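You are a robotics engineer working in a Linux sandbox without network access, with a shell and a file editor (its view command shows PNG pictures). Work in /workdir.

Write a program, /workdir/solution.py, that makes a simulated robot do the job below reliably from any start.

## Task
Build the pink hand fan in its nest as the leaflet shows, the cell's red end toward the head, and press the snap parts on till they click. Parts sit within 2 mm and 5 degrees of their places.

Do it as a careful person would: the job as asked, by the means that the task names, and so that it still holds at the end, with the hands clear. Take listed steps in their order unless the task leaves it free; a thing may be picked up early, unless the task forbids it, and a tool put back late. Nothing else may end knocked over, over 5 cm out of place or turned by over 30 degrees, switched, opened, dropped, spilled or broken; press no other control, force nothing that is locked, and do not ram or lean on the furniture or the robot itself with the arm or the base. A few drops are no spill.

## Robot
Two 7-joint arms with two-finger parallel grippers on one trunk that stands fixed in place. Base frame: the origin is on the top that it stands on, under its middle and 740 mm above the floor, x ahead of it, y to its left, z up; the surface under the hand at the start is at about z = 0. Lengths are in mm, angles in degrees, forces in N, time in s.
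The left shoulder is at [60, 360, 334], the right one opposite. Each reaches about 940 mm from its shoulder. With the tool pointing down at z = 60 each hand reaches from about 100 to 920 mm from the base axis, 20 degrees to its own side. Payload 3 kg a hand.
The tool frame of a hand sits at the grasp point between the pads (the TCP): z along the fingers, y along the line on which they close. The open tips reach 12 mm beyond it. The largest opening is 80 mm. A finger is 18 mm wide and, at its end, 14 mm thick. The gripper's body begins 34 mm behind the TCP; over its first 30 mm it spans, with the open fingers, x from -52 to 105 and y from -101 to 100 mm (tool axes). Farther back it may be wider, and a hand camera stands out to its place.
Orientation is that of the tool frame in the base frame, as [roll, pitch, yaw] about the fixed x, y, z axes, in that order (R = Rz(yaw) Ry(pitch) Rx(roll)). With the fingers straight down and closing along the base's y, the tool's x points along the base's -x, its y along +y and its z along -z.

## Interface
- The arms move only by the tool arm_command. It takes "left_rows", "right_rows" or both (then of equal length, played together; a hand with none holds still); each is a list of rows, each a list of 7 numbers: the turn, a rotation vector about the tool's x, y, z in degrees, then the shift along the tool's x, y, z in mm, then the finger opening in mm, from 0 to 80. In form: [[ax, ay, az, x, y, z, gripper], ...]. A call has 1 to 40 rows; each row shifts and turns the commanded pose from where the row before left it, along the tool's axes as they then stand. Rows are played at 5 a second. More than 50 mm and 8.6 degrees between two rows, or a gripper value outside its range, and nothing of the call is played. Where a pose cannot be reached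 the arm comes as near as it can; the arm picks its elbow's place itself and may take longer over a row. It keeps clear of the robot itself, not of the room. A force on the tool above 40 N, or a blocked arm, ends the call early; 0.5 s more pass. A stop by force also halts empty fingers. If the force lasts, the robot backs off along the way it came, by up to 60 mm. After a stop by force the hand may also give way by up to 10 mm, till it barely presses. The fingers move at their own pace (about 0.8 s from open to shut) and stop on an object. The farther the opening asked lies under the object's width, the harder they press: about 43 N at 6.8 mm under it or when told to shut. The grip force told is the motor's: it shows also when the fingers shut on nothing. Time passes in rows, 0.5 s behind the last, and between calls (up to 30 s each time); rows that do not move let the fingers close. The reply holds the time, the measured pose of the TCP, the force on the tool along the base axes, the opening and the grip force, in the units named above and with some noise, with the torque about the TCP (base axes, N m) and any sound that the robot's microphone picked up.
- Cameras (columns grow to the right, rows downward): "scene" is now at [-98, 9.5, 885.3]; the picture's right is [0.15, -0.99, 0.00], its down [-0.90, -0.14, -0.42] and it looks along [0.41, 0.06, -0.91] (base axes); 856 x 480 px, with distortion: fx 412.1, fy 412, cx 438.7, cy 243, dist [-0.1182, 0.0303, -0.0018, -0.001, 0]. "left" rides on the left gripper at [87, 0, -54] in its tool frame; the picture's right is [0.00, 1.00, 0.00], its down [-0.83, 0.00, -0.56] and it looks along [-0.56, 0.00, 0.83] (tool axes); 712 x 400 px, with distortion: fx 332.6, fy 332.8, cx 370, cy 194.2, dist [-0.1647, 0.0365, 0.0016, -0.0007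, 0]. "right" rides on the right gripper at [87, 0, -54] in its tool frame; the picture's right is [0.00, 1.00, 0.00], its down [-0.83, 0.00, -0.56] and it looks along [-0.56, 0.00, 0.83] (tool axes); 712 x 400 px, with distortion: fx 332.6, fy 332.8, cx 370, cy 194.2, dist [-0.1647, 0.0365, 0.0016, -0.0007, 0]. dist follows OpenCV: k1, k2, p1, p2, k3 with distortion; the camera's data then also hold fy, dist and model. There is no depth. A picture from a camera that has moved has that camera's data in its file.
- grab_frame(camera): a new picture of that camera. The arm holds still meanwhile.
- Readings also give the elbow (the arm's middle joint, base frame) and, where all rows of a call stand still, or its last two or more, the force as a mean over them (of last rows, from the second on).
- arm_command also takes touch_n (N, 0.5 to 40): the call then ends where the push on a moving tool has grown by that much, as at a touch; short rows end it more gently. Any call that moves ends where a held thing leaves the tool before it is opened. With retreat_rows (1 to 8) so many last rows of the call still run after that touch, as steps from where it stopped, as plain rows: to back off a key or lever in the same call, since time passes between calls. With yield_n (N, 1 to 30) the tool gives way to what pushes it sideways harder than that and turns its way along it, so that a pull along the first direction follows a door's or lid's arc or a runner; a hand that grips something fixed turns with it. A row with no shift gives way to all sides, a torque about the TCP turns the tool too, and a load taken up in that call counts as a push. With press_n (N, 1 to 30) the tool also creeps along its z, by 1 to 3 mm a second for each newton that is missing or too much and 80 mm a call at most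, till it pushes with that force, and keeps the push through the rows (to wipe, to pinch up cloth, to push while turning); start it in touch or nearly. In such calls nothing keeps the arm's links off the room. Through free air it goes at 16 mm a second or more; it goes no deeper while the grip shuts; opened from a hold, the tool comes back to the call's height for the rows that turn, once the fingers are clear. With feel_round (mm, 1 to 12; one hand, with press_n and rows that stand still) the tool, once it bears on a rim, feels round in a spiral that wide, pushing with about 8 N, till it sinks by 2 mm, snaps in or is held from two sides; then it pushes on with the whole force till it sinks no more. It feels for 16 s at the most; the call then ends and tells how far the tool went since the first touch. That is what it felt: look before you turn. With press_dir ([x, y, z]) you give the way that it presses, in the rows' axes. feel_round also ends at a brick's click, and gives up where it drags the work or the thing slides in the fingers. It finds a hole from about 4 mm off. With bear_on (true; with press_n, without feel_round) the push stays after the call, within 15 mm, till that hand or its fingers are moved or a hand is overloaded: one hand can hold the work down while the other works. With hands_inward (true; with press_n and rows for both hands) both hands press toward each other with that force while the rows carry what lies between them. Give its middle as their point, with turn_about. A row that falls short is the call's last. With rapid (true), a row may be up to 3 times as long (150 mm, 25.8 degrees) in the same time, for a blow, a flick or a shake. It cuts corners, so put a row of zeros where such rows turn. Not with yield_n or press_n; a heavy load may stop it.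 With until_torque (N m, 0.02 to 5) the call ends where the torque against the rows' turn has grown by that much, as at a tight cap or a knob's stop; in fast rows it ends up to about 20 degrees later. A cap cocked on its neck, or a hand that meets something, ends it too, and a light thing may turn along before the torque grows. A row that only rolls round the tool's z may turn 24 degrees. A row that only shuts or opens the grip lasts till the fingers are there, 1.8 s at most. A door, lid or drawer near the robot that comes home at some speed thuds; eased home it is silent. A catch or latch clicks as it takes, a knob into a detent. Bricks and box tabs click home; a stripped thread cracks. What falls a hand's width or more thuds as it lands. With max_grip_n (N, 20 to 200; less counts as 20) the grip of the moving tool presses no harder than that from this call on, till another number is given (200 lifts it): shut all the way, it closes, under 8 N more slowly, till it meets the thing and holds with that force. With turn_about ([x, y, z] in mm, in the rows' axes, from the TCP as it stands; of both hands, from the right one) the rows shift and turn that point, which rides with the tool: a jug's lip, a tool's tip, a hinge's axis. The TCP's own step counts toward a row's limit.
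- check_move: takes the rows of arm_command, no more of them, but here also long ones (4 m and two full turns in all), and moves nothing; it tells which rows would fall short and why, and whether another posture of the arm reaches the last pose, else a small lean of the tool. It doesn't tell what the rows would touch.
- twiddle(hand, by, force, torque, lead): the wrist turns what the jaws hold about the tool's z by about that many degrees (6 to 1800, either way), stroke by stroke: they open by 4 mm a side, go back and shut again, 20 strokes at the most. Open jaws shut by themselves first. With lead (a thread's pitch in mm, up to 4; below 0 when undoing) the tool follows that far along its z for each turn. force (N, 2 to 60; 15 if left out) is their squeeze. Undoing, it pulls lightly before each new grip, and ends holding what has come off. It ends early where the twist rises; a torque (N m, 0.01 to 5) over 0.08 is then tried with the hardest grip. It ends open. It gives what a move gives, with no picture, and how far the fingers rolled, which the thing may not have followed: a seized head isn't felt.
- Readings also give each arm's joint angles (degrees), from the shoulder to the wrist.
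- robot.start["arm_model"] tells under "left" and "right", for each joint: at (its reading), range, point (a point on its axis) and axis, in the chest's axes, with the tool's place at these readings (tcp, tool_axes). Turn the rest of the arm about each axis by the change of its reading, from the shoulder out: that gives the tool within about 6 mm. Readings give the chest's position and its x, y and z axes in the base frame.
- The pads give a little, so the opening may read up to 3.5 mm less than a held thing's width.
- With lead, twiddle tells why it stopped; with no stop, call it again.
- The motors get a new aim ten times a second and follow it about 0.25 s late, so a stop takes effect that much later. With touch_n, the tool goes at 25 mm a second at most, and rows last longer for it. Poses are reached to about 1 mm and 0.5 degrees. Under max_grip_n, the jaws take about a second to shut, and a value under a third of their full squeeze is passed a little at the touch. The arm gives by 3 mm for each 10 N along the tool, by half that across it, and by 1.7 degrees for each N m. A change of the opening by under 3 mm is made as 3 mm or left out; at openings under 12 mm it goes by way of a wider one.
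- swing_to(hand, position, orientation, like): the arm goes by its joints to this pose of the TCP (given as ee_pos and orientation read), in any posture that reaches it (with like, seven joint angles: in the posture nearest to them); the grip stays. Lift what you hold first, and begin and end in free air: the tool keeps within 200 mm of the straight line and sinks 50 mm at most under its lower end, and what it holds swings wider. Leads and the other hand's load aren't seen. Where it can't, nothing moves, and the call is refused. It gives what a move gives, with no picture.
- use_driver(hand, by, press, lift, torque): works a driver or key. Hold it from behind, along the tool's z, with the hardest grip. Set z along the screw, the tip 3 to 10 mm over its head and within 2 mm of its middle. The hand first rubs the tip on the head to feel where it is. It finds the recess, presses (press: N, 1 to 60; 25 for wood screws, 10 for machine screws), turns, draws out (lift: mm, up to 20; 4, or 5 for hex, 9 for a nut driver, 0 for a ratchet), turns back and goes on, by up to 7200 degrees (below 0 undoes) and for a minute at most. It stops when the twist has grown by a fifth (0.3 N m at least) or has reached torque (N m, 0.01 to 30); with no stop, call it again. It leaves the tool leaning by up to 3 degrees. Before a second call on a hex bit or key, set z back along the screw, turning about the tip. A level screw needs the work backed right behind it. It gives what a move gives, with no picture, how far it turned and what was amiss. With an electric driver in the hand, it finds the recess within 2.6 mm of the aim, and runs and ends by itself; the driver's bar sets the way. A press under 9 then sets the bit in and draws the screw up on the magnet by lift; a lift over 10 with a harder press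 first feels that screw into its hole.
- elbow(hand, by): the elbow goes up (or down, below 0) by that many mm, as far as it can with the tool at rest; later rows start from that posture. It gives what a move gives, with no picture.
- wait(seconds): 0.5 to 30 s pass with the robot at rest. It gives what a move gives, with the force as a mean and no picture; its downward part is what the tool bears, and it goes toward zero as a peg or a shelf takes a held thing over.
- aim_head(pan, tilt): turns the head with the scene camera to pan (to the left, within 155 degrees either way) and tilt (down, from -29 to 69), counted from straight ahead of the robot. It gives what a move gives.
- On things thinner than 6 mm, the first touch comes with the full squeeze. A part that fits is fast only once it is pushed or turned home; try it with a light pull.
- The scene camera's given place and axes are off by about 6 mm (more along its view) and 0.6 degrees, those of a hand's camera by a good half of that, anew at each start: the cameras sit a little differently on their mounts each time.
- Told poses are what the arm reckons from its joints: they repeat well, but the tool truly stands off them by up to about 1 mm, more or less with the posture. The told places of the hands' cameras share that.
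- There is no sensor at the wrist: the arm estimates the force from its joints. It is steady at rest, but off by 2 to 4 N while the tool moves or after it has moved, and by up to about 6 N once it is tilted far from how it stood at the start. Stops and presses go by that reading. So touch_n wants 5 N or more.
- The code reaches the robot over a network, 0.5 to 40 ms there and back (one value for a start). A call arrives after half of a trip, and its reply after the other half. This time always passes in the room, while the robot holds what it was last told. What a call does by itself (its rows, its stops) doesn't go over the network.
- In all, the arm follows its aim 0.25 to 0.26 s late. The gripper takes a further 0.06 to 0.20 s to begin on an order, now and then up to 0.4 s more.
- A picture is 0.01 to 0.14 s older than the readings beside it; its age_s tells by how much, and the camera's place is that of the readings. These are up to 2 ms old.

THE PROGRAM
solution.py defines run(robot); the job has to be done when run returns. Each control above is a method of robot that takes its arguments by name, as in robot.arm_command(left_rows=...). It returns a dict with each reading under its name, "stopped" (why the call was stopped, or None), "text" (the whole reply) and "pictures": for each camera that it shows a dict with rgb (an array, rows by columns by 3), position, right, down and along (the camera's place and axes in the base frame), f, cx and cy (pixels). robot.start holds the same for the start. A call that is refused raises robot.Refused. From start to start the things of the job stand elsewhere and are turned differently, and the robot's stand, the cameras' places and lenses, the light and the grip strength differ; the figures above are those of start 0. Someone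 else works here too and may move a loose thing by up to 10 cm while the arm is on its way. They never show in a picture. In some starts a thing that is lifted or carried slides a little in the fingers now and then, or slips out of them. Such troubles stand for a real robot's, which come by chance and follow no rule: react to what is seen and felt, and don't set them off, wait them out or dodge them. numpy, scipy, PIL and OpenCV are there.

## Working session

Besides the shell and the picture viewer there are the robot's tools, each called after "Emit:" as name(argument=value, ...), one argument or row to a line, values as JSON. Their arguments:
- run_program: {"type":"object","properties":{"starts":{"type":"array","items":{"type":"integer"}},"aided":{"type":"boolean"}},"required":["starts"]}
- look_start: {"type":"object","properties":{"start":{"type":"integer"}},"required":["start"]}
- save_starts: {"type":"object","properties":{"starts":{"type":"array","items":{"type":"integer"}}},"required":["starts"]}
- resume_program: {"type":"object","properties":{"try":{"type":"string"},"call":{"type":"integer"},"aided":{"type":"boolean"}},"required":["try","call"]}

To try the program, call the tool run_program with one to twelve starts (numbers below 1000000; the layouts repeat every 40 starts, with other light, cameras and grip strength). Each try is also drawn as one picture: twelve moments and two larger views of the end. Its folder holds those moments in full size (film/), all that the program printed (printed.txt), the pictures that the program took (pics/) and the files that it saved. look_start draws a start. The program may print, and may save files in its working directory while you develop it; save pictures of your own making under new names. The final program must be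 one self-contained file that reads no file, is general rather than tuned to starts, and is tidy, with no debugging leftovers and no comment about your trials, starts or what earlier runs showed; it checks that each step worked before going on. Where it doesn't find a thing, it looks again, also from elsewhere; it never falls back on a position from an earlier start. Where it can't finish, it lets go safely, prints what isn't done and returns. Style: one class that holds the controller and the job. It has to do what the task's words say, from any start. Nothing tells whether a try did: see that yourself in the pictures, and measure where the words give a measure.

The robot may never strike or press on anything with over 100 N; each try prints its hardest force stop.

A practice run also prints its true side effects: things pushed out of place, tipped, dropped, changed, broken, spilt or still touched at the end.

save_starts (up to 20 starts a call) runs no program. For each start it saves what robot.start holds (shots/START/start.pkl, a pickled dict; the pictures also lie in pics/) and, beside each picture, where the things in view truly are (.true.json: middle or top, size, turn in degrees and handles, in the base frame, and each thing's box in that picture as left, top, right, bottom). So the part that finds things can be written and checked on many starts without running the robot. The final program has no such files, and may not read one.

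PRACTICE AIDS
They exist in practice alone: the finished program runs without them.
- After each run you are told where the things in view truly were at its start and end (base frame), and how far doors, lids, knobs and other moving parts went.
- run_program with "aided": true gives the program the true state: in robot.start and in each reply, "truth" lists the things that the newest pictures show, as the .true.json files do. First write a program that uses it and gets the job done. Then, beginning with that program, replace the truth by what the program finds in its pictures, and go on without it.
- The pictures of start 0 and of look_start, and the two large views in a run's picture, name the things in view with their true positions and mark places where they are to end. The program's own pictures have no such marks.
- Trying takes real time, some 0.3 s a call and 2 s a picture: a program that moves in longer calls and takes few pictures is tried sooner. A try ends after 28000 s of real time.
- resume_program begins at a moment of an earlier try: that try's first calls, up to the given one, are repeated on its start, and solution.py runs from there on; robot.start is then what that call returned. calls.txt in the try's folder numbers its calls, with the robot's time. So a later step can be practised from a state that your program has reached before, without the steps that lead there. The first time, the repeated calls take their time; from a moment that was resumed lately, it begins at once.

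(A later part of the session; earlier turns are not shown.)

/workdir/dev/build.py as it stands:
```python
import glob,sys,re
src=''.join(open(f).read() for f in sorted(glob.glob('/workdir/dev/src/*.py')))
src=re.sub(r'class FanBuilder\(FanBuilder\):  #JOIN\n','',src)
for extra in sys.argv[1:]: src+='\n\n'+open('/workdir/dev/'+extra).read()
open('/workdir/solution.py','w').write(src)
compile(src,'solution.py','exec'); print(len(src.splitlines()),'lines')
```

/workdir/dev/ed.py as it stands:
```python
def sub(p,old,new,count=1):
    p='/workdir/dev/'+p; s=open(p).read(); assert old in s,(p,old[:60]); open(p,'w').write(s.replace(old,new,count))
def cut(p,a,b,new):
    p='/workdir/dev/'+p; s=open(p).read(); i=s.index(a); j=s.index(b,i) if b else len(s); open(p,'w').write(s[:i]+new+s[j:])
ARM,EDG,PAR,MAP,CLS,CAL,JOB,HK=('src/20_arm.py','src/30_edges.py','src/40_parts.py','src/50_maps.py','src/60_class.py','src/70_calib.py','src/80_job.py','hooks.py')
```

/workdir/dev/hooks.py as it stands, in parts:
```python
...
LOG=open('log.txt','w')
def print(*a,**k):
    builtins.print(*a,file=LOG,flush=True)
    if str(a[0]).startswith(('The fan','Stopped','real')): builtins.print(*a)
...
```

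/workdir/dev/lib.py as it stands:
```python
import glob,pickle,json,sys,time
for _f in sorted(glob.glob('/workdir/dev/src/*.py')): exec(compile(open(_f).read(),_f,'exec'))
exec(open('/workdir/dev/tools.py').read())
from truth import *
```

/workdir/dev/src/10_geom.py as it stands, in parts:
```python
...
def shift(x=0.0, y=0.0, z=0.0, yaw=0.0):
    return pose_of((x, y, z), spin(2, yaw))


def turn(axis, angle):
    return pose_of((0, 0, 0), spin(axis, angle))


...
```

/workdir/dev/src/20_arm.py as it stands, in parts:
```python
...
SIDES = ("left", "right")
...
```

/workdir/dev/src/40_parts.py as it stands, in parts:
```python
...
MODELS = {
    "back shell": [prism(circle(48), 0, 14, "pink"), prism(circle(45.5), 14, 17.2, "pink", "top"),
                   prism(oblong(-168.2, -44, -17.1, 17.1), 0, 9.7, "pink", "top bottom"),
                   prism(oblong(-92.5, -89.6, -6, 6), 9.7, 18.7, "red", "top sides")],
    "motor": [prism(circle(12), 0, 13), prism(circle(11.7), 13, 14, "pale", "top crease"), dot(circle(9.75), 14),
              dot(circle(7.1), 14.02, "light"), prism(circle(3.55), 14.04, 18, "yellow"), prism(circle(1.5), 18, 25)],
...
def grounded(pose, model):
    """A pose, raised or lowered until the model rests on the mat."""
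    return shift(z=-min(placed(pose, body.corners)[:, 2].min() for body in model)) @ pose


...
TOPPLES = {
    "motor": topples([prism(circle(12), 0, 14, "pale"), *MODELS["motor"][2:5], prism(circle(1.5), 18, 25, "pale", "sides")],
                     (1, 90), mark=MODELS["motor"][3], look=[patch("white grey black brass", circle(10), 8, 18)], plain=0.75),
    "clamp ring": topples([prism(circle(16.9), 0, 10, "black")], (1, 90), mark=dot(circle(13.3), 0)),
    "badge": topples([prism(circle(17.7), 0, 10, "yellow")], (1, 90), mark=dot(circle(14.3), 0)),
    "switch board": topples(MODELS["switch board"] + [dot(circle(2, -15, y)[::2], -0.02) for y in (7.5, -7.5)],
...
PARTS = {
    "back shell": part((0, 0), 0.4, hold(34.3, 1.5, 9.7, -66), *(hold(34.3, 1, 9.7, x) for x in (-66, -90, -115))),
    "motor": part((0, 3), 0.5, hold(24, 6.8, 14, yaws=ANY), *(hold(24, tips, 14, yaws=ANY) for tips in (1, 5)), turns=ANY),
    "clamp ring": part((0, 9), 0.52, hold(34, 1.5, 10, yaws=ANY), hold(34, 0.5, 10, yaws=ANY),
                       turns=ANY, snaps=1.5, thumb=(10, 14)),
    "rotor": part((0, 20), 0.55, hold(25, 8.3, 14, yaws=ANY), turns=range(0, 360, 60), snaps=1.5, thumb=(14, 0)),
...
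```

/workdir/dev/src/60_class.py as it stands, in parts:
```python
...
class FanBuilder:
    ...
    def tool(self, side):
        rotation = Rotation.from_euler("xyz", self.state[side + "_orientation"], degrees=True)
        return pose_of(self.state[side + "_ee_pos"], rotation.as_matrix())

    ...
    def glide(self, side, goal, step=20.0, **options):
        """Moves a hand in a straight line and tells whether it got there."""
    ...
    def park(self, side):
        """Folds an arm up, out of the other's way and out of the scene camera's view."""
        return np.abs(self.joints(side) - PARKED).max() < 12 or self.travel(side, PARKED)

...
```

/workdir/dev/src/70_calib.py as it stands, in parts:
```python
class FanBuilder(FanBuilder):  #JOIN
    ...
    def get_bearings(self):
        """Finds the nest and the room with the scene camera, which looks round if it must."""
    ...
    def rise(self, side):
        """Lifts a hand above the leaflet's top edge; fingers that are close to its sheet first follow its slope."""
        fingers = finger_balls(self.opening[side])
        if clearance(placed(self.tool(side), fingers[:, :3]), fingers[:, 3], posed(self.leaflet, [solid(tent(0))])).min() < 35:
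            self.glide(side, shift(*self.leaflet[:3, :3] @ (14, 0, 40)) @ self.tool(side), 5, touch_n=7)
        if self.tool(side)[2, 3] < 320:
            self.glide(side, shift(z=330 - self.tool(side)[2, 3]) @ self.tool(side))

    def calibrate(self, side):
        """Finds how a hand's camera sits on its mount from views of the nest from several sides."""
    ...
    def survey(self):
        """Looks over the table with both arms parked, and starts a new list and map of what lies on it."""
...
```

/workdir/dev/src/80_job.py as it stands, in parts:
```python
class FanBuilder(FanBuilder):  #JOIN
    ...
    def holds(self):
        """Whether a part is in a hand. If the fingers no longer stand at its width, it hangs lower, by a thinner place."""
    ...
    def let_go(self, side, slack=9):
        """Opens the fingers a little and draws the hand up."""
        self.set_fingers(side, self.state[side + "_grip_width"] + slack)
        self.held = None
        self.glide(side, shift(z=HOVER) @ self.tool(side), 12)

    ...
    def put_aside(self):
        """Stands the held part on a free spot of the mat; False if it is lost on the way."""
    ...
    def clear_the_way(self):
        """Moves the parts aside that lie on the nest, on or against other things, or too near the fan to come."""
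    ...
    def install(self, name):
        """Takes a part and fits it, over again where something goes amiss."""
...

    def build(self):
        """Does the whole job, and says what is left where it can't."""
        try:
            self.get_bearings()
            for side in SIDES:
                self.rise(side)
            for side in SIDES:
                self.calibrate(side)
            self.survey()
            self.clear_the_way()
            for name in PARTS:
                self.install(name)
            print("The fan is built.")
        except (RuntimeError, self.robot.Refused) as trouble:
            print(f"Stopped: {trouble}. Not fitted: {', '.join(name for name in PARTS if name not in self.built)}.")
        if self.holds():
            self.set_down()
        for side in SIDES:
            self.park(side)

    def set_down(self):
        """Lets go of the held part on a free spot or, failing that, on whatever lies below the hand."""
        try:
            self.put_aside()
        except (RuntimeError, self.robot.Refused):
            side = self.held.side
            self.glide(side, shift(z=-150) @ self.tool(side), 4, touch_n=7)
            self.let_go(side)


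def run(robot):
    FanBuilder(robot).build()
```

```bash
cd /workdir && cat dev/src/40_parts* && cat dev/t_top.py && cat dev/t_right.py
```

```text
# ---------------------------------------------------------------- the nest and the parts

PLATE = 10.0        # top of the nest's plate
NEST = [prism(oblong(-188, 68, -68, 68), 0, PLATE, "pale", "top"),
        prism(oblong(-177, -168.6, -12, 12), PLATE, 17, "dark", "top bottom"),
        *(prism(oblong(-158, -140, y, y + 9.3), PLATE, 17, "dark", "top bottom") for y in (17.7, -27)),
        *(prism(sector(48.7, 57, a - 20, a + 20), PLATE, 17, "dark", "top bottom") for a in (0, 115, -115)),
        *(prism(circle(4, x, y), PLATE, 11, "dark", "top bottom") for x in (-178, 58) for y in (58, -58))]
BLADE = np.array([(11.5, -5.9), (25.4, -11.6), (36.9, -11.5), (40.5, -4.6), (40.3, 8.7), (36.2, 13.4), (11.7, 3.5)])


def dot(outline, height, tint="dark"):
    """A flat mark or a hole in a top face."""
    return prism(outline, height, height + 0.02, tint, "top bottom")


# Each model has its origin at its underside and, where it has a direction, +x toward the fan's head.
MODELS = {
    "back shell": [prism(circle(48), 0, 14, "pink"), prism(circle(45.5), 14, 17.2, "pink", "top"),
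                   prism(oblong(-168.2, -44, -17.1, 17.1), 0, 9.7, "pink", "top bottom"),
                   prism(oblong(-92.5, -89.6, -6, 6), 9.7, 18.7, "red", "top sides")],
    "motor": [prism(circle(12), 0, 13), prism(circle(11.7), 13, 14, "pale", "top crease"), dot(circle(9.75), 14),
              dot(circle(7.1), 14.02, "light"), prism(circle(3.55), 14.04, 18, "yellow"), prism(circle(1.5), 18, 25)],
    "clamp ring": [prism(circle(16.7), 0, 10, "black", "top crease"), dot(circle(7.75), 10)],
    "rotor": [prism(circle(12.5), 0, 14, "yellow", "top crease"),
              *(prism(BLADE, -0.5, 0.5, "yellow", "top bottom", shift(z=4.1, yaw=a) @ turn(0, 16.5))
                for a in range(38, 360, 60))],
    "front guard": [prism(circle(48.1), 0.3, 23.1, "light", "top bottom sides crease"),
                    prism(circle(13.85), 24, 32, "pale", "top crease")],
    "badge": [prism(circle(17.2), 0, 10.2, "yellow", "top crease")],
    "cell": posed(shift(z=9) @ turn(1, 90), [prism(circle(9), -32.3, 22.3, "blue"), prism(circle(9), 22.3, 31.4, "red"),
                                             prism(circle(9), 31.4, 32.5, "blue", "face")]),
    "switch board": [prism(oblong(-20, 12, -12, 12), 0, 1.6, "green", "top bottom"),
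                     prism(oblong(-6, 6, -6, 6), 1.6, 9.3, "black"), prism(circle(3), 9.3, 18.8, "light", "top sides"),
                     prism(oblong(-18, -12.4, -3, 3), 1.6, 2.6, "black", "top bottom"),
                     *(dot(circle(2, -15, y)[::2], 1.6) for y in (7.5, -7.5))],
    "handle shell": [prism(oblong(-59.3, 59.3, -17.1, 17.1), 0, 17.4, "pink"), dot(circle(4.5, 40.5), 17.4)],
    "push button": [prism(circle(7.5), 0.4, 8, "light", "bottom sides"), prism(circle(7.15), 8, 9, "light", "top")],
}


def grounded(pose, model):
    """A pose, raised or lowered until the model rests on the mat."""
    return shift(z=-min(placed(pose, body.corners)[:, 2].min() for body in model)) @ pose


def topples(model, *turns, mark=None, look=None, plain=1.0):
    """What is known of a part that lies on its side or upside down.

    model: the part as it looks from any side. turns: axes and angles of the ways in which it can rest.
    mark: an outline that only its top or only its underside has. look: its colours, where they are not its top's.
    plain: the share of its outline that stands out; the rest mirrors the mat.
    """
    rests = [grounded(turn(*way), model) for way in ((1, 0), *turns)]
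    return SimpleNamespace(model=model, rests=rests, mark=mark, look=look, plain=plain)


def patch(colours, outline, bottom, top):
    return colours, np.array([[*corner, z] for z in (bottom, top) for corner in outline])


# The parts that can topple when they slip from a hand.
TOPPLES = {
    "motor": topples([prism(circle(12), 0, 14, "pale"), *MODELS["motor"][2:5], prism(circle(1.5), 18, 25, "pale", "sides")],
                     (1, 90), mark=MODELS["motor"][3], look=[patch("white grey black brass", circle(10), 8, 18)], plain=0.75),
    "clamp ring": topples([prism(circle(16.9), 0, 10, "black")], (1, 90), mark=dot(circle(13.3), 0)),
    "badge": topples([prism(circle(17.7), 0, 10, "yellow")], (1, 90), mark=dot(circle(14.3), 0)),
    "switch board": topples(MODELS["switch board"] + [dot(circle(2, -15, y)[::2], -0.02) for y in (7.5, -7.5)],
                            (1, 118), (1, -135), (0, 118), (0, -118), look=[patch("green", circle(9), 6, 12)]),
    "handle shell": topples(MODELS["handle shell"], (1, 90), (1, -90), (1, 180), mark=dot(oblong(-57.6, 57.6, -15.2, 15.2), 0)),
    "push button": topples([prism(circle(7.5), 0.3, 8.6, "light")], (1, 90), mark=dot(circle(4.2), 0)),
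}


def is_toppled(pose):
    return bool(tilt_of(pose) > 65)


# What each thing looks like: patches of colour, painted in turn. A patch without a colour may have any.
LOOKS = {
    "nest": [patch("white grey black pink gold brass", oblong(-188, 68, -68, 68), 0, PLATE)],
    "cell rest": [patch("grey white", oblong(-50, 50, -45, 45), 0, 5)],
    "back shell": [patch("pink red", oblong(-168, -44, -17, 17), 0, 11), patch("pink", circle(48), 0, 18),
                   patch("pink grey black", circle(41), 17, 18)],
    "motor": [patch("", circle(12), 0, 14), patch("grey black brass white", circle(11.5), 13, 14),
              patch("grey black brass", circle(10), 13, 14), patch("", circle(7), 14, 15),
              patch("brass gold yellow", circle(4), 14, 17)],
    "clamp ring": [patch("black", circle(17), 0, 10), patch("mat black", circle(9), 9, 10)],
    "rotor": [("yellow gold brass", body.corners) for body in MODELS["rotor"]],
    "front guard": [patch("white grey", circle(48), 0, 23), patch("white grey black", circle(44), 22, 23),
                    patch("white", circle(14), 24, 32)],
    "badge": [patch("", circle(18), 0, 10), patch("gold brass", circle(17.5), 9, 10)],
    "cell": [("blue", MODELS["cell"][0].corners), ("red pink", MODELS["cell"][1].corners),
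             *(("", placed(shift(x, 0, 9) @ turn(1, 90), level(circle(9), 0))) for x in (-32.3, 32.5))],
    "switch board": [patch("green", oblong(-20, 12, -12, 12), 0, 1.6), patch("black green grey", oblong(-6, 6, -6, 6), 2, 9),
                     patch("white grey", circle(2.5), 10, 19)],
    "handle shell": [patch("pink", oblong(-59.5, 59.5, -17, 17), 0, 17)],
    "push button": [patch("white grey black", circle(7.5), 0, 9), patch("white grey", circle(6), 8, 9)],
}
# After what turn a thing looks the same again, and in what steps it is sought.
TURNS = {"nest": (360, 10), "cell rest": (180, 10), "back shell": (360, 8), "rotor": (60, 10), "cell": (360, 15),
         "switch board": (360, 20), "handle shell": (180, 10)}


def tent(margin):
    """The leaflet, with its origin under the middle of its lower edge."""
    return np.array([[x, y, z] for y in (-210 - margin, 210 + margin)
                     for x, z in ((-margin, 0), (193, 0), (92 - margin, 266 + margin), (104, 266 + margin))], float)


LOOKS["leaflet"] = [("", tent(0)), (" ".join(("white", "grey", "black", "pink", "gold", "brass", "yellow")),
                                    np.array([[x, y, z] for y in (-210, 210) for x, z in ((0, 0), (14, 40))], float))]
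# The rest's saddles and ribs are entered for both ways in which its plate may lie.
CELL_REST = [prism(oblong(-50, 50, -45, 45), 0, 5, "pale", "top"),
             *(prism(oblong(x - 13, x + 13, y - half, y + half), 5, 18) for x in (25, -25)
               for y, half in ((23.5, 3.5), (0, 7), (-23.5, 3.5)))]


FOOT = np.r_[circle(72)[::6], [(4, 96), (4, -96), (-150, 72), (-150, -72)]]
ARM_BASE = [solid(np.r_[level(FOOT, 0), level(FOOT, 8), level(circle(58)[::5], 142), level(oblong(-140, 0, -55, 55), 100)]),
            solid(np.r_[level(circle(58)[::5], 142), level(oblong(-55, 55, -130, 130), 290),
                        level(oblong(-55, 55, -130, 130), 395)])]
ROBOT_BODY = [prism(circle(54), 0, 47), prism(oblong(-45, 45, -36, 36), 47, 87), prism(oblong(-130, 76, -28, 28), 87, 110),
              prism(circle(21), 0, 860, pose=shift(z=60) @ turn(1, -6.5)),
              *(body for side in SIDES for body in posed(shift(*SHOULDER[side][:2]), ARM_BASE))]
# The controller lets no hand but its fingers come inside these.
COLUMNS = [prism(circle(103, *SHOULDER[side][:2])[::4], 0, 400) for side in SIDES]

ANY, ACROSS, LENGTHWISE = range(0, 360, 20), (0, 180), (90, 270)


def hold(width, tips, top, x=0, yaws=ACROSS):
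    """A way to hold a part: the width between the pads, how low the fingertips go, how high the part is there,
    the place along the part and the yaws of the hand."""
    return SimpleNamespace(width=width, tips=tips, top=top, x=x, yaws=yaws)


def part(seat, least, main, *spare, turns=(0,), snaps=0, thumb=(0, 0), rides=False, shy=0):
    """How a part is handled.

    seat: x and z of its place in the back shell. turns: the yaws at which it may go there.
    least: the lowest colour score worth a closer look. rides: whether it is apt to lie on other things.
    main: the hold that serves to fit it. spare: holds that only get it out of a tight spot.
    snaps: how far it stands proud of its seat before it clicks in, if it does.
    thumb: height of its top and the opening of the fingers that press on it.
    shy: how far from the fan's head it keeps while it comes down past it.
    """
    return SimpleNamespace(seat=shift(seat[0], 0, seat[1]), least=least, main=main, spare=spare or [main], turns=turns,
                           round=len(turns) > 1, snaps=snaps, thumb=thumb, rides=rides, shy=shy)


# In the order of the leaflet.
PARTS = {
    "back shell": part((0, 0), 0.4, hold(34.3, 1.5, 9.7, -66), *(hold(34.3, 1, 9.7, x) for x in (-66, -90, -115))),
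    "motor": part((0, 3), 0.5, hold(24, 6.8, 14, yaws=ANY), *(hold(24, tips, 14, yaws=ANY) for tips in (1, 5)), turns=ANY),
    "clamp ring": part((0, 9), 0.52, hold(34, 1.5, 10, yaws=ANY), hold(34, 0.5, 10, yaws=ANY),
                       turns=ANY, snaps=1.5, thumb=(10, 14)),
    "rotor": part((0, 20), 0.55, hold(25, 8.3, 14, yaws=ANY), turns=range(0, 360, 60), snaps=1.5, thumb=(14, 0)),
    "front guard": part((0, 14), 0.53, hold(28, 24.8, 32, yaws=ANY), turns=ANY, snaps=1.5, thumb=(32, 0)),
    "badge": part((0, 38), 0.68, hold(36, 2, 10, yaws=ANY), hold(36, 0.5, 10, yaws=ANY),
                  turns=ANY, snaps=1.5, thumb=(10, 0)),
    "cell": part((-126.6, 4.6), 0.42, hold(18, 6.5, 13),
                 *(hold(18, tips, 13, x) for tips in (1.5, 6.5) for x in (0, 12, -12, 23, -23)),
                 *(hold(65, tips, 18, yaws=LENGTHWISE) for tips in (3, 11.5)), snaps=5.2, thumb=(18, 0), rides=True),
    "switch board": part((-68, 14), 0.3, hold(12, 3, 9.3), hold(12, 2.5, 9.3, yaws=range(0, 360, 90)),
                         hold(6, 10.5, 18.8, yaws=ANY), rides=True),
    "handle shell": part((-108.5, 10.2), 0.55, hold(34, 4, 17.4),
                         *(hold(34, tips, 17.4, x) for tips in (2, 11.5) for x in (0, 25, -25, 45, -45)),
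                         snaps=1.5, thumb=(17, 0), shy=2.5),
    "push button": part((-68, 28), 0.62, hold(15, 2, 9, yaws=ANY), hold(15, 0.3, 9, yaws=ANY),
                        turns=ACROSS, snaps=1.5, thumb=(9, 0)),
}
MODELS["cell rest"] = CELL_REST
# What fingers have to keep clear of: the back shell's head is a bowl.
SOLIDS = {**MODELS, "back shell": [prism(circle(48), 0, 4), *MODELS["back shell"][2:],
                                   *(prism(sector(46, 48, a, a + 45), 0, 17.2) for a in range(0, 360, 45))]}
HOVER = 50.0        # how far above a grip or a seat the hand stops to look


def main_grip(name, yaw):
    """The tool's pose, in a part's frame, for the hold that serves to fit it."""
    main = PARTS[name].main
    return shift(main.x, 0, main.tips, yaw) @ DOWN @ shift(z=-TIP)


def grip_at(tool, width, odd, plain=False, drawn=None, sweep=0, openings=None, rest=np.eye(4)):
    """A pose of the tool at a part of some width, and how odd a way to take it that is.

    plain: whether it is the hold that serves to fit the part. drawn: where the hand draws the part to and lets go.
    sweep: how far to one side of the part the hand stands, if it only sweeps it to its middle.
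    openings: how wide the fingers may be on the way down. rest: the part's pose over a spot where it is set down.
    """
    return SimpleNamespace(tool=tool, width=width, odd=odd, plain=plain, drawn=drawn, sweep=sweep, rest=rest,
                           openings=openings or [width + 15, width + 9])


def outward(point):
    """The level way from the axis of the nearer arm's base to a point."""
    return min(((point - SHOULDER[side]) * (1, 1, 0) for side in SIDES), key=norm)
"""identify on the labelled shots: t_top.py [only] [NAME]"""
from lib import *
import multiprocessing as mp
V=pickle.load(open('/workdir/keep/top.pkl','rb'))
def one(k):
    v=SimpleNamespace(**{**V[k],'rgb':V[k]['rgb'].astype('f4')}); name,t=v.name,v.t
    b=FanBuilder.__new__(FanBuilder); b.nest=v.nest; b.fan=v.fan; b.built=v.built; b.misled=[]; b.carve=lambda v:0; b.room=[]; b.slipped={name}
    rng=np.random.default_rng(k); bel=shift(*np.array(t['centre'][:2])+rng.normal(0,10,2),0,rng.uniform(0,360)); b.places={name:bel}
    t0=time.time(); f=b.identify(v,name,bel,130)
    if f:
        mid=np.concatenate([x.corners for x in MODELS[name]]); e=placed(f.pose,(mid.max(0)+mid.min(0))/2)-t['centre']
        bad=norm(e)>(7 if name=='switch board' and t['tilt'] else 4) or abs(tilt_of(f.pose)-t['tilt'])>15
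        return (bad,t['tilt']>60,f"{k} {v.run[-3:]} {v.i} {name} tilt {t['tilt']} yaw {t['yaw']:.0f} got {tilt_of(f.pose):.0f} head {bearing(f.pose[:3,2]):.0f} err {e.round(1)} {f.share:.2f} {f.count}",time.time()-t0)
    return (True,t['tilt']>60,f"{k} {v.run[-3:]} {v.i} {name} tilt {t['tilt']} NOT FOUND",time.time()-t0)
if __name__=='__main__':
    K=[k for k,v in enumerate(V) if ('only' not in sys.argv or v['t']['tilt']>60) and all(a in v['name'] for a in sys.argv[1:] if a not in('only','quiet'))]
    R=mp.Pool(2).map(one,K,1)
    for bad,top,l,_ in sorted(R,key=lambda r:r[2].split(None,3)[3][:12]):
        if bad or (top and 'quiet' not in sys.argv): print('BAD' if bad else 'ok ',l)
    print(len(R),'shots',sum(r[0] for r in R),'bad',np.mean([r[3] for r in R]))
from replay import *
import time
np.set_printoptions(suppress=True,linewidth=200,precision=1)
b,S=replay('033_start217',50)
name0=None
print({k:v[:3,3] for k,v in b.places.items()}, b.built)
for name in TOPPLES:
    for k,rest in enumerate(TOPPLES[name][1][1:]):
        b.built=list(PARTS)[:list(PARTS).index(name)]
        b.places={name:shift(330,-100,0,25)@rest}; b.barred=[]; b.held=None
        for step in range(4):
            pose=b.places[name]
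            if not is_toppled(pose): break
            t=time.time(); G=list(b.righting_grips(name)); g=b.choose_grip(name,True)
            if g is None: print(name,k,'tilt',round(tilt_of(pose)),len(G),'NO GRIP'); break
            after=g.rest
            set_tool=g.rest@inv(pose)@g.tool
            print(name,k,'tilt',round(tilt_of(pose)),len(G),g.side,'cost',round(g.cost),'odd',round(g.odd),'w',round(g.width,1),'take tilt',round(tilt_of(g.tool@DOWN)),'tipz',placed(g.tool,(0,0,TIP))[2].round(1),'-> rest tilt',round(tilt_of(after)),'fall',(after[2,3]-grounded(after,MODELS[name])[2,3]).round(1),'set tilt',round(tilt_of(set_tool@DOWN)),'tipz',placed(set_tool,(0,0,TIP))[2].round(1),round(time.time()-t,1))
            del b.places[name]
            b.held=SimpleNamespace(side=g.side,name=name,pose=inv(g.tool)@g.part,width=g.width,rest=g.rest,firm=True)
            b.state[g.side+'_grip_width']=g.width; b.state[g.side+'_joint angles']=g.posture
            T=g.hover; b.state[g.side+'_ee_pos']=T[:3,3]; b.state[g.side+'_orientation']=Rotation.from_matrix(T[:3,:3]).as_euler('xyz',degrees=True)
            t=time.time(); sp=next(b.free_spots(),None)
            if sp is None: print('   NO SPOT'); break
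            p=sp[1]@b.held.pose; r=b.route(g.side,sp[0],[]); print('    spot',p[:3,3],'tilt',round(tilt_of(p)),'route',None if r is None else len(r),round(time.time()-t,1))
            b.places[name]=grounded(p,MODELS[name]) if is_toppled(p) else shift(*p[:2,3],0,yaw_of(p)); b.held=None
```

```bash
cd /workdir && python - <<'E'
import re
p='dev/t_right.py'
s=open(p).read()
s=s.replace("enumerate(TOPPLES[name][1][1:])","enumerate(TOPPLES[name].rests[1:]+([grounded(turn(1,180),MODELS[name])] if PARTS[name].round and name!='motor' else []))")
open(p,'w').write(s)
E
cd dev && timeout 550 python t_right.py; cat hooks.py
```

```text
{'cell rest': array([239.1, -86.1,   0.1]), 'push button': array([ 408.1, -337.9,    0.1]), 'handle shell': array([570.9, 554.3,   0. ])} ['back shell', 'motor', 'clamp ring', 'rotor', 'front guard', 'badge', 'cell', 'switch board']
motor 0 tilt 90 42 right cost 487 odd 48 w 23.9 take tilt 33 tipz 7.8 -> rest tilt 24 fall 0.0 set tilt 33 tipz 6.6 0.3
    spot [290.6 -95.2   4.9] tilt 24 route 1 2.5
clamp ring 0 tilt 90 45 right cost 457 odd 48 w 33.4 take tilt 33 tipz 12.7 -> rest tilt 24 fall -0.0 set tilt 33 tipz 7.2 0.2
    spot [290.  -95.2   6.8] tilt 24 route 1 2.5
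clamp ring 1 tilt 180 270 right cost 535 odd 48 w 33.4 take tilt 33 tipz 4.9 -> rest tilt 90 fall 0.0 set tilt 57 tipz 16.6 1.5
    spot [ 363.  -165.2   16.7] tilt 90 route 2 1.9
clamp ring 1 tilt 90 45 left cost 485 odd 30 w 33.4 take tilt 42 tipz 13.0 -> rest tilt 15 fall 0.0 set tilt 33 tipz 5.0 0.6
    spot [ 363.9 -121.1    4.3] tilt 15 route 1 2.4
badge 0 tilt 90 45 right cost 456 odd 40 w 34.4 take tilt 22 tipz 13.1 -> rest tilt 20 fall 0.0 set tilt 48 tipz 7.3 0.3
    spot [ 363.  -168.5    5.9] tilt 20 route 1 2.3
badge 1 tilt 180 270 right cost 513 odd 47 w 34.4 take tilt 33 tipz 4.9 -> rest tilt 90 fall 0.0 set tilt 57 tipz 17.0 1.3
    spot [ 363.  -165.1   17.2] tilt 90 route 2 1.4
badge 1 tilt 90 45 left cost 444 odd 30 w 34.4 take tilt 42 tipz 13.5 -> rest tilt 15 fall 0.0 set tilt 33 tipz 5.2 0.3
    spot [ 363.9 -121.1    4.5] tilt 15 route 1 2.4
switch board 0 tilt 118 27 right cost 848 odd 430 w 24.0 take tilt 0 tipz 9.6 -> rest tilt 118 fall 0.0 set tilt 0 tipz 9.6 0.4
    spot [ 385.3 -220.2   11.5] tilt 118 route 1 4.8
switch board 0 tilt 118 27 right cost 448 odd 18 w 24.0 take tilt 33 tipz 10.4 -> rest tilt 37 fall -0.0 set tilt 48 tipz 6.9 0.1
    spot [ 435.2 -295.2    7.2] tilt 37 route 2 1.1
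switch board 1 tilt 135 25 left cost 516 odd 18 w 24.0 take tilt 48 tipz 8.7 -> rest tilt 54 fall 0.0 set tilt 33 tipz 9.2 0.3
    spot [365.1 -72.3  16.2] tilt 54 route 1 1.3
switch board 2 tilt 118 25 left cost 479 odd 19 w 32.0 take tilt 48 tipz 7.8 -> rest tilt 37 fall 0.1 set tilt 33 tipz 3.8 0.3
    spot [ 285.5 -198.3    7.4] tilt 37 route 2 1.5
switch board 3 tilt 118 25 right cost 561 odd 19 w 32.0 take tilt 48 tipz 7.8 -> rest tilt 37 fall 0.1 set tilt 33 tipz 3.8 0.2
    spot [ 335.5 -142.     7.3] tilt 37 route 2 1.2
handle shell 0 tilt 90 27 right cost 861 odd 430 w 34.2 take tilt 0 tipz 93.6 -> rest tilt 90 fall 0.0 set tilt 0 tipz 93.6 0.4
    spot [ 381.8 -164.1   59.3] tilt 90 route 1 0.6
handle shell 0 tilt 90 27 right cost 519 odd 1 w 34.2 take tilt 42 tipz 94.9 -> rest tilt 0 fall 0.1 set tilt 48 tipz 5.5 0.1
    spot [ 387.9 -270.2    0.1] tilt 0 route 1 0.6
handle shell 1 tilt 90 27 right cost 857 odd 430 w 34.2 take tilt 0 tipz 93.6 -> rest tilt 90 fall 0.0 set tilt 0 tipz 93.6 0.5
    spot [ 394.1 -164.1   59.3] tilt 90 route 1 0.6
handle shell 1 tilt 90 27 right cost 558 odd 1 w 34.2 take tilt 42 tipz 94.9 -> rest tilt 0 fall 0.1 set tilt 48 tipz 5.5 0.2
    spot [ 387.9 -270.2    0.1] tilt 0 route 2 0.7
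handle shell 2 tilt 180 48 right cost 861 odd 430 w 34.2 take tilt 0 tipz 3.7 -> rest tilt 180 fall 0.0 set tilt 0 tipz 3.7 1.3
    spot [ 388.  -170.2   17.4] tilt 180 route 3 2.0
handle shell 2 tilt 180 48 left cost 513 odd 11 w 34.2 take tilt 42 tipz 5.9 -> rest tilt 90 fall 0.0 set tilt 48 tipz 96.0 0.4
    spot [ 319.2 -101.3   59.3] tilt 90 route 2 0.9
handle shell 2 tilt 90 27 right cost 489 odd 0 w 34.2 take tilt 57 tipz 95.9 -> rest tilt 0 fall 0.0 set tilt 33 tipz 4.5 0.2
    spot [ 338.  -120.2    0. ] tilt 0 route 2 0.9
push button 0 tilt 90 42 right cost 500 odd 66 w 15.0 take tilt 33 tipz 4.9 -> rest tilt 24 fall 0.0 set tilt 33 tipz 3.9 0.4
    spot [289.7 -95.2   2.7] tilt 24 route 1 2.0
push button 1 tilt 180 270 right cost 556 odd 69 w 14.9 take tilt 33 tipz 4.9 -> rest tilt 99 fall 0.0 set tilt 48 tipz 8.0 1.9
    spot [ 363.  -166.     8.7] tilt 99 route 2 1.3
push button 1 tilt 99 35 left cost 504 odd 51 w 14.9 take tilt 42 tipz 5.9 -> rest tilt 24 fall 0.0 set tilt 33 tipz 4.1 0.4
    spot [ 364.2 -121.4    2.7] tilt 24 route 1 2.2
import pickle,time,traceback
np.set_printoptions(suppress=True,linewidth=200,precision=2)
def six(T): return np.r_[T[:3,3],turn_vector(T)]
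TN={'fan back shell':'back shell','small fan motor':'motor','motor clamp ring':'clamp ring','six-bladed rotor':'rotor','front guard':'front guard','guard badge':'badge','rechargeable cell':'cell','switch board':'switch board','handle shell':'handle shell','push button':'push button','hand fan leaflet':'leaflet','cell rest':'cell rest'}
import builtins
LOG=open('log.txt','w')
def print(*a,**k):
    builtins.print(*a,file=LOG,flush=True)
    if str(a[0]).startswith(('The fan','Stopped','real')): builtins.print(*a)
FOLLOW=[]; follow0=follow
def follow(*a):
    r=follow0(*a); FOLLOW.append(r.max()); return r
class Dev(FanBuilder):
    def __init__(s,robot):
        super().__init__(robot); s.shots=[]; s.truth={}; s.note(robot.start); s.tag=''; s.n=0; s.pressing=False; s.log=None
    def note(s,r):
        for t in r.get('truth') or []: s.truth[TN.get(t['name'],t['name'])]=t
    def call(s,c,**a):
        try: r=super().call(c,**a)
        except s.robot.Refused as e:
            print('  REFUSED',c,a.get('hand'),np.round(a.get('position',0)),np.round(s.joints(a['hand'])).astype(int).tolist() if 'hand' in a else '',np.round(a.get('like',0)).astype(int).tolist(),str(e)[:30]); raise
        s.note(r); s.n+=1
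        if c=='swing_to' and (r['stopped'] or np.abs(s.joints(a['hand'])-a['like']).max()>8): print('  swing',a['hand'],np.round(a['position']),np.round(a['like']),np.round(s.joints(a['hand'])-a['like']),r['stopped'])
        if s.pressing and c=='arm_command': side=[k for k in SIDES if k+'_rows' in a][0]; s.plog.append('%.1f/%.0f'%((s.tool(side)-s.goal)[2,3],s.force(side)[2]))
        if r.get('heard') and not s.pressing: print('  HEARD',r['heard'],s.n)
        if r.get('stopped') and 'as much as was asked' not in r['stopped']: print('  STOP',s.n,c,r['stopped'][:200])
        if 'feel_round' in a: print('  FEEL',r['stopped'])
        return r
    def snap(s,cam):
        v=super().snap(cam); d=dict(vars(v)); d['rgb']=np.clip(v.rgb,0,255).astype('u1'); d['tag']=s.tag; d['mount']=s.mount[cam]
        if cam in SIDES: d['tool']=s.tool(cam); d['w']=s.state[cam+'_grip_width']
        d.update(truth=dict(s.truth),nest=s.nest,fan=s.fan,built=list(s.built),places=dict(s.places),held=s.held and {k:v for k,v in vars(s.held).items() if k!='view'},time=s.state['time'],flat=np.packbits(s.flat),room=[solid(b.corners) for b in s.room],leaflet=s.leaflet,nest_for=dict(s.nest_for),joints={k:s.joints(k) for k in SIDES}); s.shots.append(d); return v
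    def route(s,side,goal,refused):
        t=time.process_time(); p=super().route(side,goal,refused); t=time.process_time()-t
        if p is None or len(p)>2 or t>1: print('  route',side,np.round(tool_at(side,goal)[:3,3]),None if p is None else len(p),len(refused),round(t,1))
        return p
    def calibrate(s,side):
        s.tag='nest'; super().calibrate(side); print('calib',side,six(s.mount[side]),six(s.nest_for[side])[[0,1,5]] if side in s.nest_for else None,s.gains[side],s.state['time'])
    def survey(s):
        s.tag='scene'; super().survey(); print('survey',s.n,' '.join(f'{n.split()[-1]}({p[0,3]:.0f},{p[1,3]:.0f})' for n,p in s.places.items()))
    def search(s,n):
        print(' search',n); r=super().search(n); print(' search ->',r); return r
    def install(s,n): print('=====',n,s.n,s.state['time']); super().install(n)
    def hover_over(s,n,f):
        s.tag='hover '+n; return super().hover_over(n,f)
    def choose_grip(s,n,f,leaning=True):
        t=time.process_time(); g=super().choose_grip(n,f,leaning)
        if not leaning: print(' handy?',n,np.round(s.places[n][:2,3]),round(yaw_of(s.places[n])),g and (g.side,round(g.cost),g.direct)); return g
        print(' grip',n,None if g is None else (g.side,round(g.cost),'direct' if g.direct else 'aside',g.opening,round(yaw_of(g.tool@DOWN)),round(tilt_of(g.tool@DOWN)),'drawn' if g.drawn is not None else '','blind' if g.blind else '',g.sweep or '',np.round(g.posture).astype(int).tolist()),round(time.process_time()-t,1)); return g
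    def fit_part(s,v,n,g):
        f=super().fit_part(v,n,g); print(' fit',n,six(f.pose)[:3],round(yaw_of(f.pose)),'tilt',round(tilt_of(f.pose)),round(f.share,2),f.count); return f
    def examine(s,v,n):
        r=super().examine(v,n)
        if not r: print(' unsure',n,n in s.places)
        return r
    def take(s,n,g):
        r=super().take(n,g); print(' take',r,s.n,s.state[g.side+'_grip_width'],s.state[g.side+'_finger_force']); return r
    def measure_grip(s,g,v):
        s.shots[-1]['tag']='gripped '+s.held.name; was=s.held.pose; super().measure_grip(g,v); print(' gripped',six(s.held.pose@inv(was))[[0,1,2,5]],s.rel())
    def rel(s):
        t=s.truth.get(s.held.name)
        return t and ('TRUE',placed(inv(s.tool(s.held.side)),t['centre']).round(1).tolist(),t['tilt'],round(wrapped(t['yaw']+90-yaw_of(s.tool(s.held.side)@DOWN),180)))
    def glide(s,side,goal,step=20.0,**o):
        r=super().glide(side,goal,step,**o)
        if s.log is not None: s.log.append((s.tool(side)-goal)[:3,3].round(1).tolist())
        return r
    def follow_slide(s,v):
        r=super().follow_slide(v); print(' slide',r,six(s.held.pose@inv(s.held.gripped))[[0,2,4]],np.round(FOLLOW[-4:],2),s.rel()); return r
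    def fit_fan(s,v):
        p=super().fit_fan(v); print(' fan',six(inv(s.nest_for[v.camera])@p@inv(s.fan))[[0,1,2,5]],six(s.fan)[[0,1,5]]); return p
    def lower(s,side,goal,*o):
        s.log=[]; h=super().lower(side,goal,*o); s.goal=goal; print(' lower',round(h,1),s.log[-3:],s.force(side),s.n); s.log=None; return h
    def press(s,side,limit,lowest,rest):
        n=s.n; s.plog=[]; s.pressing=True; super().press(side,limit,lowest,rest); s.pressing=False; print(' press',s.clicked,' '.join(s.plog),(s.tool(side)-s.goal)[:2,3])
    def insert(s):
        s.tag='over '+s.held.name; n=s.held.name; r=super().insert()
        t=s.truth.get(n); print(' insert',r,t and (t['centre'],t['foot_top_z'],t['yaw'],t['tilt'])); return r
    def move_aside(s,n,**k): print('--- move aside',n,k); return super().move_aside(n,**k)
    def put_aside(s):
        n=s.held.name; s.tag='aside '+n; r=super().put_aside(); print(' aside',n,r,six(s.places[n])[[0,1,5]] if n in s.places else None); return r
def run(robot):
    x=Dev(robot); t=time.time()
    try: x.build()
    finally: pickle.dump(x.shots,open('shots.pkl','wb')); print('real',round(time.time()-t),'cpu',round(time.process_time()))
```

```bash
cd /workdir && cat dev/src/60_class*
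```

```text
# ---------------------------------------------------------------- the controller and the job

class FanBuilder:
    """Drives the two arms and builds the fan."""

    def __init__(self, robot):
        self.robot = robot
        self.state = dict(robot.start)
        self.opening = {side: 80.0 for side in SIDES}
        self.aim = {}               # where a hand is commanded to be, as far as that is known
        self.trail = {side: [] for side in SIDES}   # postures that each arm has swung from
        self.shunned = {side: [] for side in SIDES}  # postures that the controller would not swing to
        self.bumps = 0
        self.mount = {side: inv(self.tool(side)) @ told_pose(robot.start["pictures"][side]) for side in SIDES}
        self.mount["scene"] = np.eye(4)
        self.gains = {camera: np.ones(3) for camera in self.mount}
        self.nest = None            # pose of the nest
        self.nest_for = {}          # pose of the nest as each arm with a calibrated camera reckons it
        self.fan = shift(z=PLATE)   # pose of the back shell in the nest
        self.room = ROBOT_BODY      # bodies that stay where they are
        self.leaflet = None
        self.flat = footprints()    # map cells on which nothing unknown stands
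        self.clutter = None         # distance from each map cell to anything that is not known to be flat
        self.places = {}            # pose of each part that lies loose
        self.misled = []            # names and places that did not stand a closer look
        self.slipped = set()        # names of parts that have slipped from a hand
        self.built = []             # names of the parts that sit in the fan
        self.barred = []            # sides and tool poses of grips that did not work
        self.clicked = False
        self.held = None            # side, name and pose in the tool of the part in a hand

    # ------------------------------------------------------------ readings and short moves

    def call(self, control, **arguments):
        reply = getattr(self.robot, control)(**arguments)
        self.state.update(reply)
        if control not in ("wait", "grab_frame"):
            self.aim = {}
        self.clicked |= any(word in str(reply.get("heard")) for word in ("snap", "click"))
        return reply

    def tool(self, side):
        rotation = Rotation.from_euler("xyz", self.state[side + "_orientation"], degrees=True)
        return pose_of(self.state[side + "_ee_pos"], rotation.as_matrix())

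    def joints(self, side):
        return np.array(self.state[side + "_joint angles"], float)

    def force(self, side):
        return np.array(self.state[side + "_force"], float)

    def rows_to(self, side, goal, step):
        """Rows that lead straight to a goal, step mm at a time."""
        way = inv(self.aim.get(side, self.tool(side))) @ goal
        rotation = turn_vector(way)
        count = int(np.clip(np.ceil(max(norm(way[:3, 3]) / step, norm(rotation) / 6)), 1, 38))
        return [[*(rotation / count).tolist(), *(way[:3, 3] @ nudge(np.r_[0, 0, 0, rotation * i / count])[:3, :3]
                                                 / count).tolist(), self.opening[side]] for i in range(count)]

    def glide(self, side, goal, step=20.0, **options):
        """Moves a hand in a straight line and tells whether it got there."""
        for _ in range(3):
            reply = self.call("arm_command", **{side + "_rows": self.rows_to(side, goal, step)}, **options)
            if options or "left the tool" not in str(reply["stopped"]):
                break
        miss = inv(goal) @ self.tool(side)
        if not reply["stopped"] and norm(miss[:3, 3]) < 2:
            self.aim[side] = goal @ nudge(0.35 * np.r_[miss[:3, 3], turn_vector(miss)])
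        return not reply["stopped"] and norm(miss[:3, 3]) < 4

    def can_glide(self, side, goal):
        return "fall short" not in self.robot.check_move(**{side + "_rows": self.rows_to(side, goal, 20.0)})["text"]

    def set_fingers(self, side, opening):
        self.opening[side] = float(opening)
        return self.call("arm_command", **{side + "_rows": [[0, 0, 0, 0, 0, 0, self.opening[side]]]})

    # ------------------------------------------------------------ long moves

    def tool_balls(self, side):
        """The hand, its fingers and what it holds, as balls in the tool frame."""
        if not self.held or self.held.side != side:
            return np.r_[HAND_BALLS, finger_balls(self.opening[side])]
        corners = np.concatenate([body.corners[::3] for body in posed(self.held.pose, MODELS[self.held.name])])
        fingers = finger_balls(self.state[side + "_grip_width"])
        return np.r_[HAND_BALLS, fingers, np.c_[corners, np.ones(len(corners))]]

    def obstacles(self, without=None):
        return self.room + self.known_bodies(without)

    def known_bodies(self, without=None):
        """The nest, the fan as far as it is built, and the loose things."""
        bodies = posed(self.nest, self.station(SOLIDS)) if self.nest is not None else []
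        return bodies + [body for name, pose in self.places.items() if name != without
                         for body in posed(pose, MODELS[name])]

    def station(self, models):
        """The nest and what is built in it, in the nest's frame."""
        return NEST + [body for name in self.built for body in posed(self.fan @ PARTS[name].seat, models[name])]

    def gaps(self, centres, radii, bodies):
        """The gap from each ball to the bodies and to what stands, unknown, on the table."""
        gap = clearance(centres, radii, bodies)
        if self.clutter is not None:
            row, column = map_cells(centres)
            gap = np.minimum(gap, np.hypot(self.clutter[row, column], np.maximum(centres[..., 2] - CLUTTER, 0)) - radii)
        return gap

    def posture_for(self, side, poses, bodies, in_tool):
        """The easiest clear posture for the first pose from which rows reach the others, and its cost."""
        found = postures(side, poses[0], 3)
        cost = strain(found) + 0.15 * np.abs(found - self.joints(side)).sum(1)
        for posture in self.shunned[side]:
            cost += 150 * (norm((found - posture)[:, :6], axis=1) < 20)
        for pose in poses[1:]:
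            others = postures(side, pose, 3)
            if not len(found) or not len(others):
                return None, np.inf
            apart = cdist(found, others, w=(0.2, 1, 0.2, 1, 1, 1, 1))
            cost += np.where(apart.min(1) < 35, 0.5 * strain(others[apart.argmin(1)]), np.inf)
        order = np.argsort(cost)[:40]
        centres, radii = arm_balls(side, found[order], in_tool)
        clear = (self.gaps(centres, radii, bodies) > 8) & (clearance(centres, radii, COLUMNS) > 3)
        clear = (clear & ((centres[..., 2] - radii > 50) | (radii < 60))).all(1)
        order = order[clear & np.isfinite(cost[order])]
        return (found[order[0]], cost[order[0]]) if len(order) else (None, np.inf)

    def swing_is_clear(self, side, start, goal, bodies, in_tool):
        """Whether the joints can go evenly from one posture to another without the arm meeting anything."""
        share = np.linspace(0, 1, 5 + int(np.abs(goal - start).max() / 2.5))[:, None]
        path = start + share * (goal - start)
        tcp, axes = link_frames(side, path)[7]
        if norm(tcp - tcp[0] - share * (tcp[-1] - tcp[0]), axis=1).max() > 170:
            return False
        if tcp[:, 2].min() < min(tcp[0, 2], tcp[-1, 2]) - 35 or (self.held and axes[:, 2, 2].max() > -0.5):
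            return False
        centres, radii = arm_balls(side, path, in_tool)
        gap = np.minimum(self.gaps(centres, radii, bodies), centres[..., 2] - radii)
        near_ends = np.minimum(*(gap[end] + 0.1 * norm(tcp - tcp[end], axis=1)[:, None] for end in (0, -1))) - 3
        return (gap > np.maximum(np.minimum(near_ends, 6), np.minimum(near_ends.min(1)[:, None], 18))).all()

    def route(self, side, goal, refused):
        """The quickest row of clear swings to a posture, or None."""
        start, bodies, in_tool = self.joints(side), self.obstacles() + COLUMNS, self.tool_balls(side)
        stations = way_stations(side, start, goal)
        stations = stations[self.gaps(*arm_balls(side, stations, in_tool), bodies).min(1) > 18]
        nodes = np.array([start, goal, *stations, *self.trail[side][-12:]])
        cost = 40 + cdist(nodes, nodes)
        if self.held:
            cost += 0.5 * link_frames(side, nodes)[7][0][:, 2]
        for first, second in refused:
            cost[np.ix_(norm(nodes - first, axis=1) < 8, norm(nodes - second, axis=1) < 8)] = np.inf
        checked = set()
        for _ in range(800):
            before = dijkstra(cost, indices=0, return_predecessors=True)[1]
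            if before[1] < 0:
                break
            path = [1]
            while path[0]:
                path.insert(0, before[path[0]])
            for leg in zip(path, path[1:]):
                if leg not in checked and not self.swing_is_clear(side, *nodes[list(leg)], bodies, in_tool):
                    cost[leg] = np.inf
                    break
                checked.add(leg)
            else:
                return nodes[path[1:]]
        return None

    def swing(self, side, goal):
        """Swings an arm to a posture, in shorter legs where the controller finds no way for a long one.

        Returns the last reply, or None where even a short leg is refused.
        """
        pose = tool_at(side, goal)
        angles = Rotation.from_matrix(pose[:3, :3]).as_euler("xyz", degrees=True)
        try:
            return self.call("swing_to", hand=side, position=pose[:3, 3].tolist(), orientation=angles.tolist(),
                             like=goal.tolist())
        except self.robot.Refused:
            start = self.joints(side)
        if norm(np.r_[goal[0] + goal[2] - start[0] - start[2], (goal - start)[[1, 3, 4, 5, 6]]]) < 20:
            return None
        reply = self.swing(side, (start + goal) / 2)
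        moved = norm(self.joints(side) - start) > 3
        return reply if reply is None or reply["stopped"] else self.swing(side, goal) if moved else None

    def travel(self, side, goal):
        """Takes an arm to a posture and tells whether it got there."""
        refused = []
        for _ in range(5):
            hopeless = sum(np.array_equal(station, goal) for _, station in refused) > 1
            path = None if hopeless else self.route(side, goal, refused)
            if path is None:
                return False
            for station in path:
                self.trail[side].append(self.joints(side))
                reply = self.swing(side, station)
                if reply is None:
                    refused.append((self.joints(side), station))
                    self.shunned[side].append(station)
                    break
                if reply["stopped"]:
                    if "left the tool" not in reply["stopped"]:
                        return self.back_off(side)
                    self.call("wait", seconds=1)
                    if self.held and not self.holds():
                        return False
                    break
            else:
                return True
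        return False

    def back_off(self, side):
        """Takes an arm that has met something back the way it came, and gives up the job if that happens again."""
        self.bumps += 1
        self.swing(side, self.trail[side][-1])
        if self.bumps == 2:
            raise RuntimeError("the arms keep meeting something that the cameras did not show")
        return False

    def park(self, side):
        """Folds an arm up, out of the other's way and out of the scene camera's view."""
        return np.abs(self.joints(side) - PARKED).max() < 12 or self.travel(side, PARKED)

    def take_turn(self, side):
        """Parks the other arm."""
        if not self.park(SIDES[1 - SIDES.index(side)]):
            raise RuntimeError("an arm finds no way to its parking place")
        return True

    # ------------------------------------------------------------ pictures

    def snap(self, camera):
        """Takes a picture and returns it as a view."""
        if camera in SIDES:
            self.call("wait", seconds=0.5)
        return self.view_of(camera, self.call("grab_frame", camera=camera)["pictures"][camera])

    def view_of(self, camera, picture):
        """A picture in even colours, with its camera's pose and lens and with the bodies that cover part of it."""
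        rgb = (picture["rgb"] * self.gains[camera]).astype(np.float32)
        mat = rgb[::4, ::4][is_mat(rgb[::4, ::4])]
        if len(mat) > 500:
            rgb *= np.float32(PALETTE["mat"][0][1] / np.median(mat[:, 1]))
        carrier = self.tool(camera) if camera in SIDES else told_pose(picture)
        view = SimpleNamespace(camera=camera, pose=carrier @ self.mount[camera], rgb=rgb,
                               focal=np.array([picture["f"], picture["fy"]]), dist=picture["dist"],
                               centre=np.array([picture["cx"], picture["cy"]]), covers=[])
        if camera in SIDES:
            view.covers = posed(inv(self.mount[camera]), finger_bodies(self.state[camera + "_grip_width"]))
        return view
```

```bash
cd /workdir && cat > /tmp/e.py <<'E'
from ed import *
cut(JOB,'    def build(self):','def run(robot):','''    def build(self):
        """Does the whole job. Where it can't, it says what is left and sets down what it holds."""
        try:
            self.get_bearings()
            for side in SIDES:
                self.rise(side)
            for side in SIDES:
                self.calibrate(side)
            self.survey()
            self.clear_the_way()
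            for name in PARTS:
                self.install(name)
            print("The fan is built.")
        except Exception as trouble:
            print(f"Stopped: {trouble}. Not fitted: {', '.join(name for name in PARTS if name not in self.built)}.")
        self.stand_clear()

    def stand_clear(self):
        """Lets go of a held part, on a free spot or else on whatever lies below the hand, and parks the arms."""
        with suppress(Exception):
            if self.holds():
                self.put_aside()
        if self.holds():
            side = self.held.side
            self.glide(side, shift(z=-self.tool(side)[2, 3]) @ self.tool(side), 4, touch_n=7)
            self.let_go(side)
        for side in SIDES:
            with suppress(RuntimeError):
                self.park(side)


''')
E
cat dev/ed.py; dev/ee; cat dev/src/00_head.py; tail -45 dev/src/80_job.py
```

```text
def sub(p,old,new,count=1):
    p='/workdir/dev/'+p; s=open(p).read(); assert old in s,(p,old[:60]); open(p,'w').write(s.replace(old,new,count))
def cut(p,a,b,new):
    p='/workdir/dev/'+p; s=open(p).read(); i=s.index(a); j=s.index(b,i) if b else len(s); open(p,'w').write(s[:i]+new+s[j:])
ARM,EDG,PAR,MAP,CLS,CAL,JOB,HK=('src/20_arm.py','src/30_edges.py','src/40_parts.py','src/50_maps.py','src/60_class.py','src/70_calib.py','src/80_job.py','hooks.py')
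"""Builds the pink hand fan in its nest.

Lengths are in mm, angles in degrees, forces in N. A pose is a 4 x 4 matrix.
"""
from itertools import chain, islice, product
from types import SimpleNamespace

import cv2
import numpy as np
from numpy.linalg import inv, norm
from scipy.ndimage import gaussian_filter1d
from scipy.sparse.csgraph import dijkstra
from scipy.spatial import ConvexHull
from scipy.spatial.distance import cdist
from scipy.spatial.transform import Rotation

            if grip is None:
                other = next((other for other in self.culprits(name) if other not in moved), None)
                if other is None:
                    raise RuntimeError(f"the {name} " + ("can't be reached" if name in self.places else "was not found"))
                moved.add(other)
                self.move_aside(other)
            elif self.take(name, grip) and grip.direct and self.insert():
                return
            if self.holds():
                self.put_aside()
        raise RuntimeError(f"the {name} would not go into its place")

    def build(self):
        """Does the whole job. Where it can't, it says what is left and sets down what it holds."""
        try:
            self.get_bearings()
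            for side in SIDES:
                self.rise(side)
            for side in SIDES:
                self.calibrate(side)
            self.survey()
            self.clear_the_way()
            for name in PARTS:
                self.install(name)
            print("The fan is built.")
        except Exception as trouble:
            print(f"Stopped: {trouble}. Not fitted: {', '.join(name for name in PARTS if name not in self.built)}.")
        self.stand_clear()

    def stand_clear(self):
        """Lets go of a held part, on a free spot or else on whatever lies below the hand, and parks the arms."""
        with suppress(Exception):
            if self.holds():
                self.put_aside()
        if self.holds():
            side = self.held.side
            self.glide(side, shift(z=-self.tool(side)[2, 3]) @ self.tool(side), 4, touch_n=7)
            self.let_go(side)
        for side in SIDES:
            with suppress(RuntimeError):
                self.park(side)


def run(robot):
    FanBuilder(robot).build()
```

```bash
cd /workdir && cat > /tmp/e.py <<'E'
from ed import *
sub('src/00_head.py','from itertools','from contextlib import suppress\nfrom itertools')
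sub(HK,"    if str(a[0]).startswith(('The fan'","    if str(a[0]).startswith('Stopped'): builtins.print(traceback.format_exc(),file=LOG,flush=True)\n    if str(a[0]).startswith(('The fan'")
E
dev/ee; python dev/build.py hooks.py; python -m pyflakes solution.py 2>/dev/null | head; cp -r dev/src keep/src_036; cat dev/sm dev/tl
```

```text
1837 lines
#!/bin/bash
# sm RUN: notable lines of each start
for f in /workdir/runs/$1_start*/log.txt; do echo "## $(basename $(dirname $f))"; grep -E "STOP|REFUSED|None [0-9]|unsure|search ->|False|FEEL|HEARD|^Stopped|Trace|Error" $f | grep -vE "^ press False|handy|^  swing|move aside" | sed -E 's/\((left|right) hand\)//; s/; the commanded.*//; s/\(the readings.*//; s/\] \[.*it found no.*/]/' | cut -c1-110 | uniq | head -${2:-10}; done
#!/bin/bash
# tl RUN START PATTERN [N]: log from the first line matching PATTERN
awk -v p="$3" 'f||$0~p{f=1;print}' /workdir/runs/$1_start$2/log.txt | cut -c1-${5:-170} | head -${4:-40}
```

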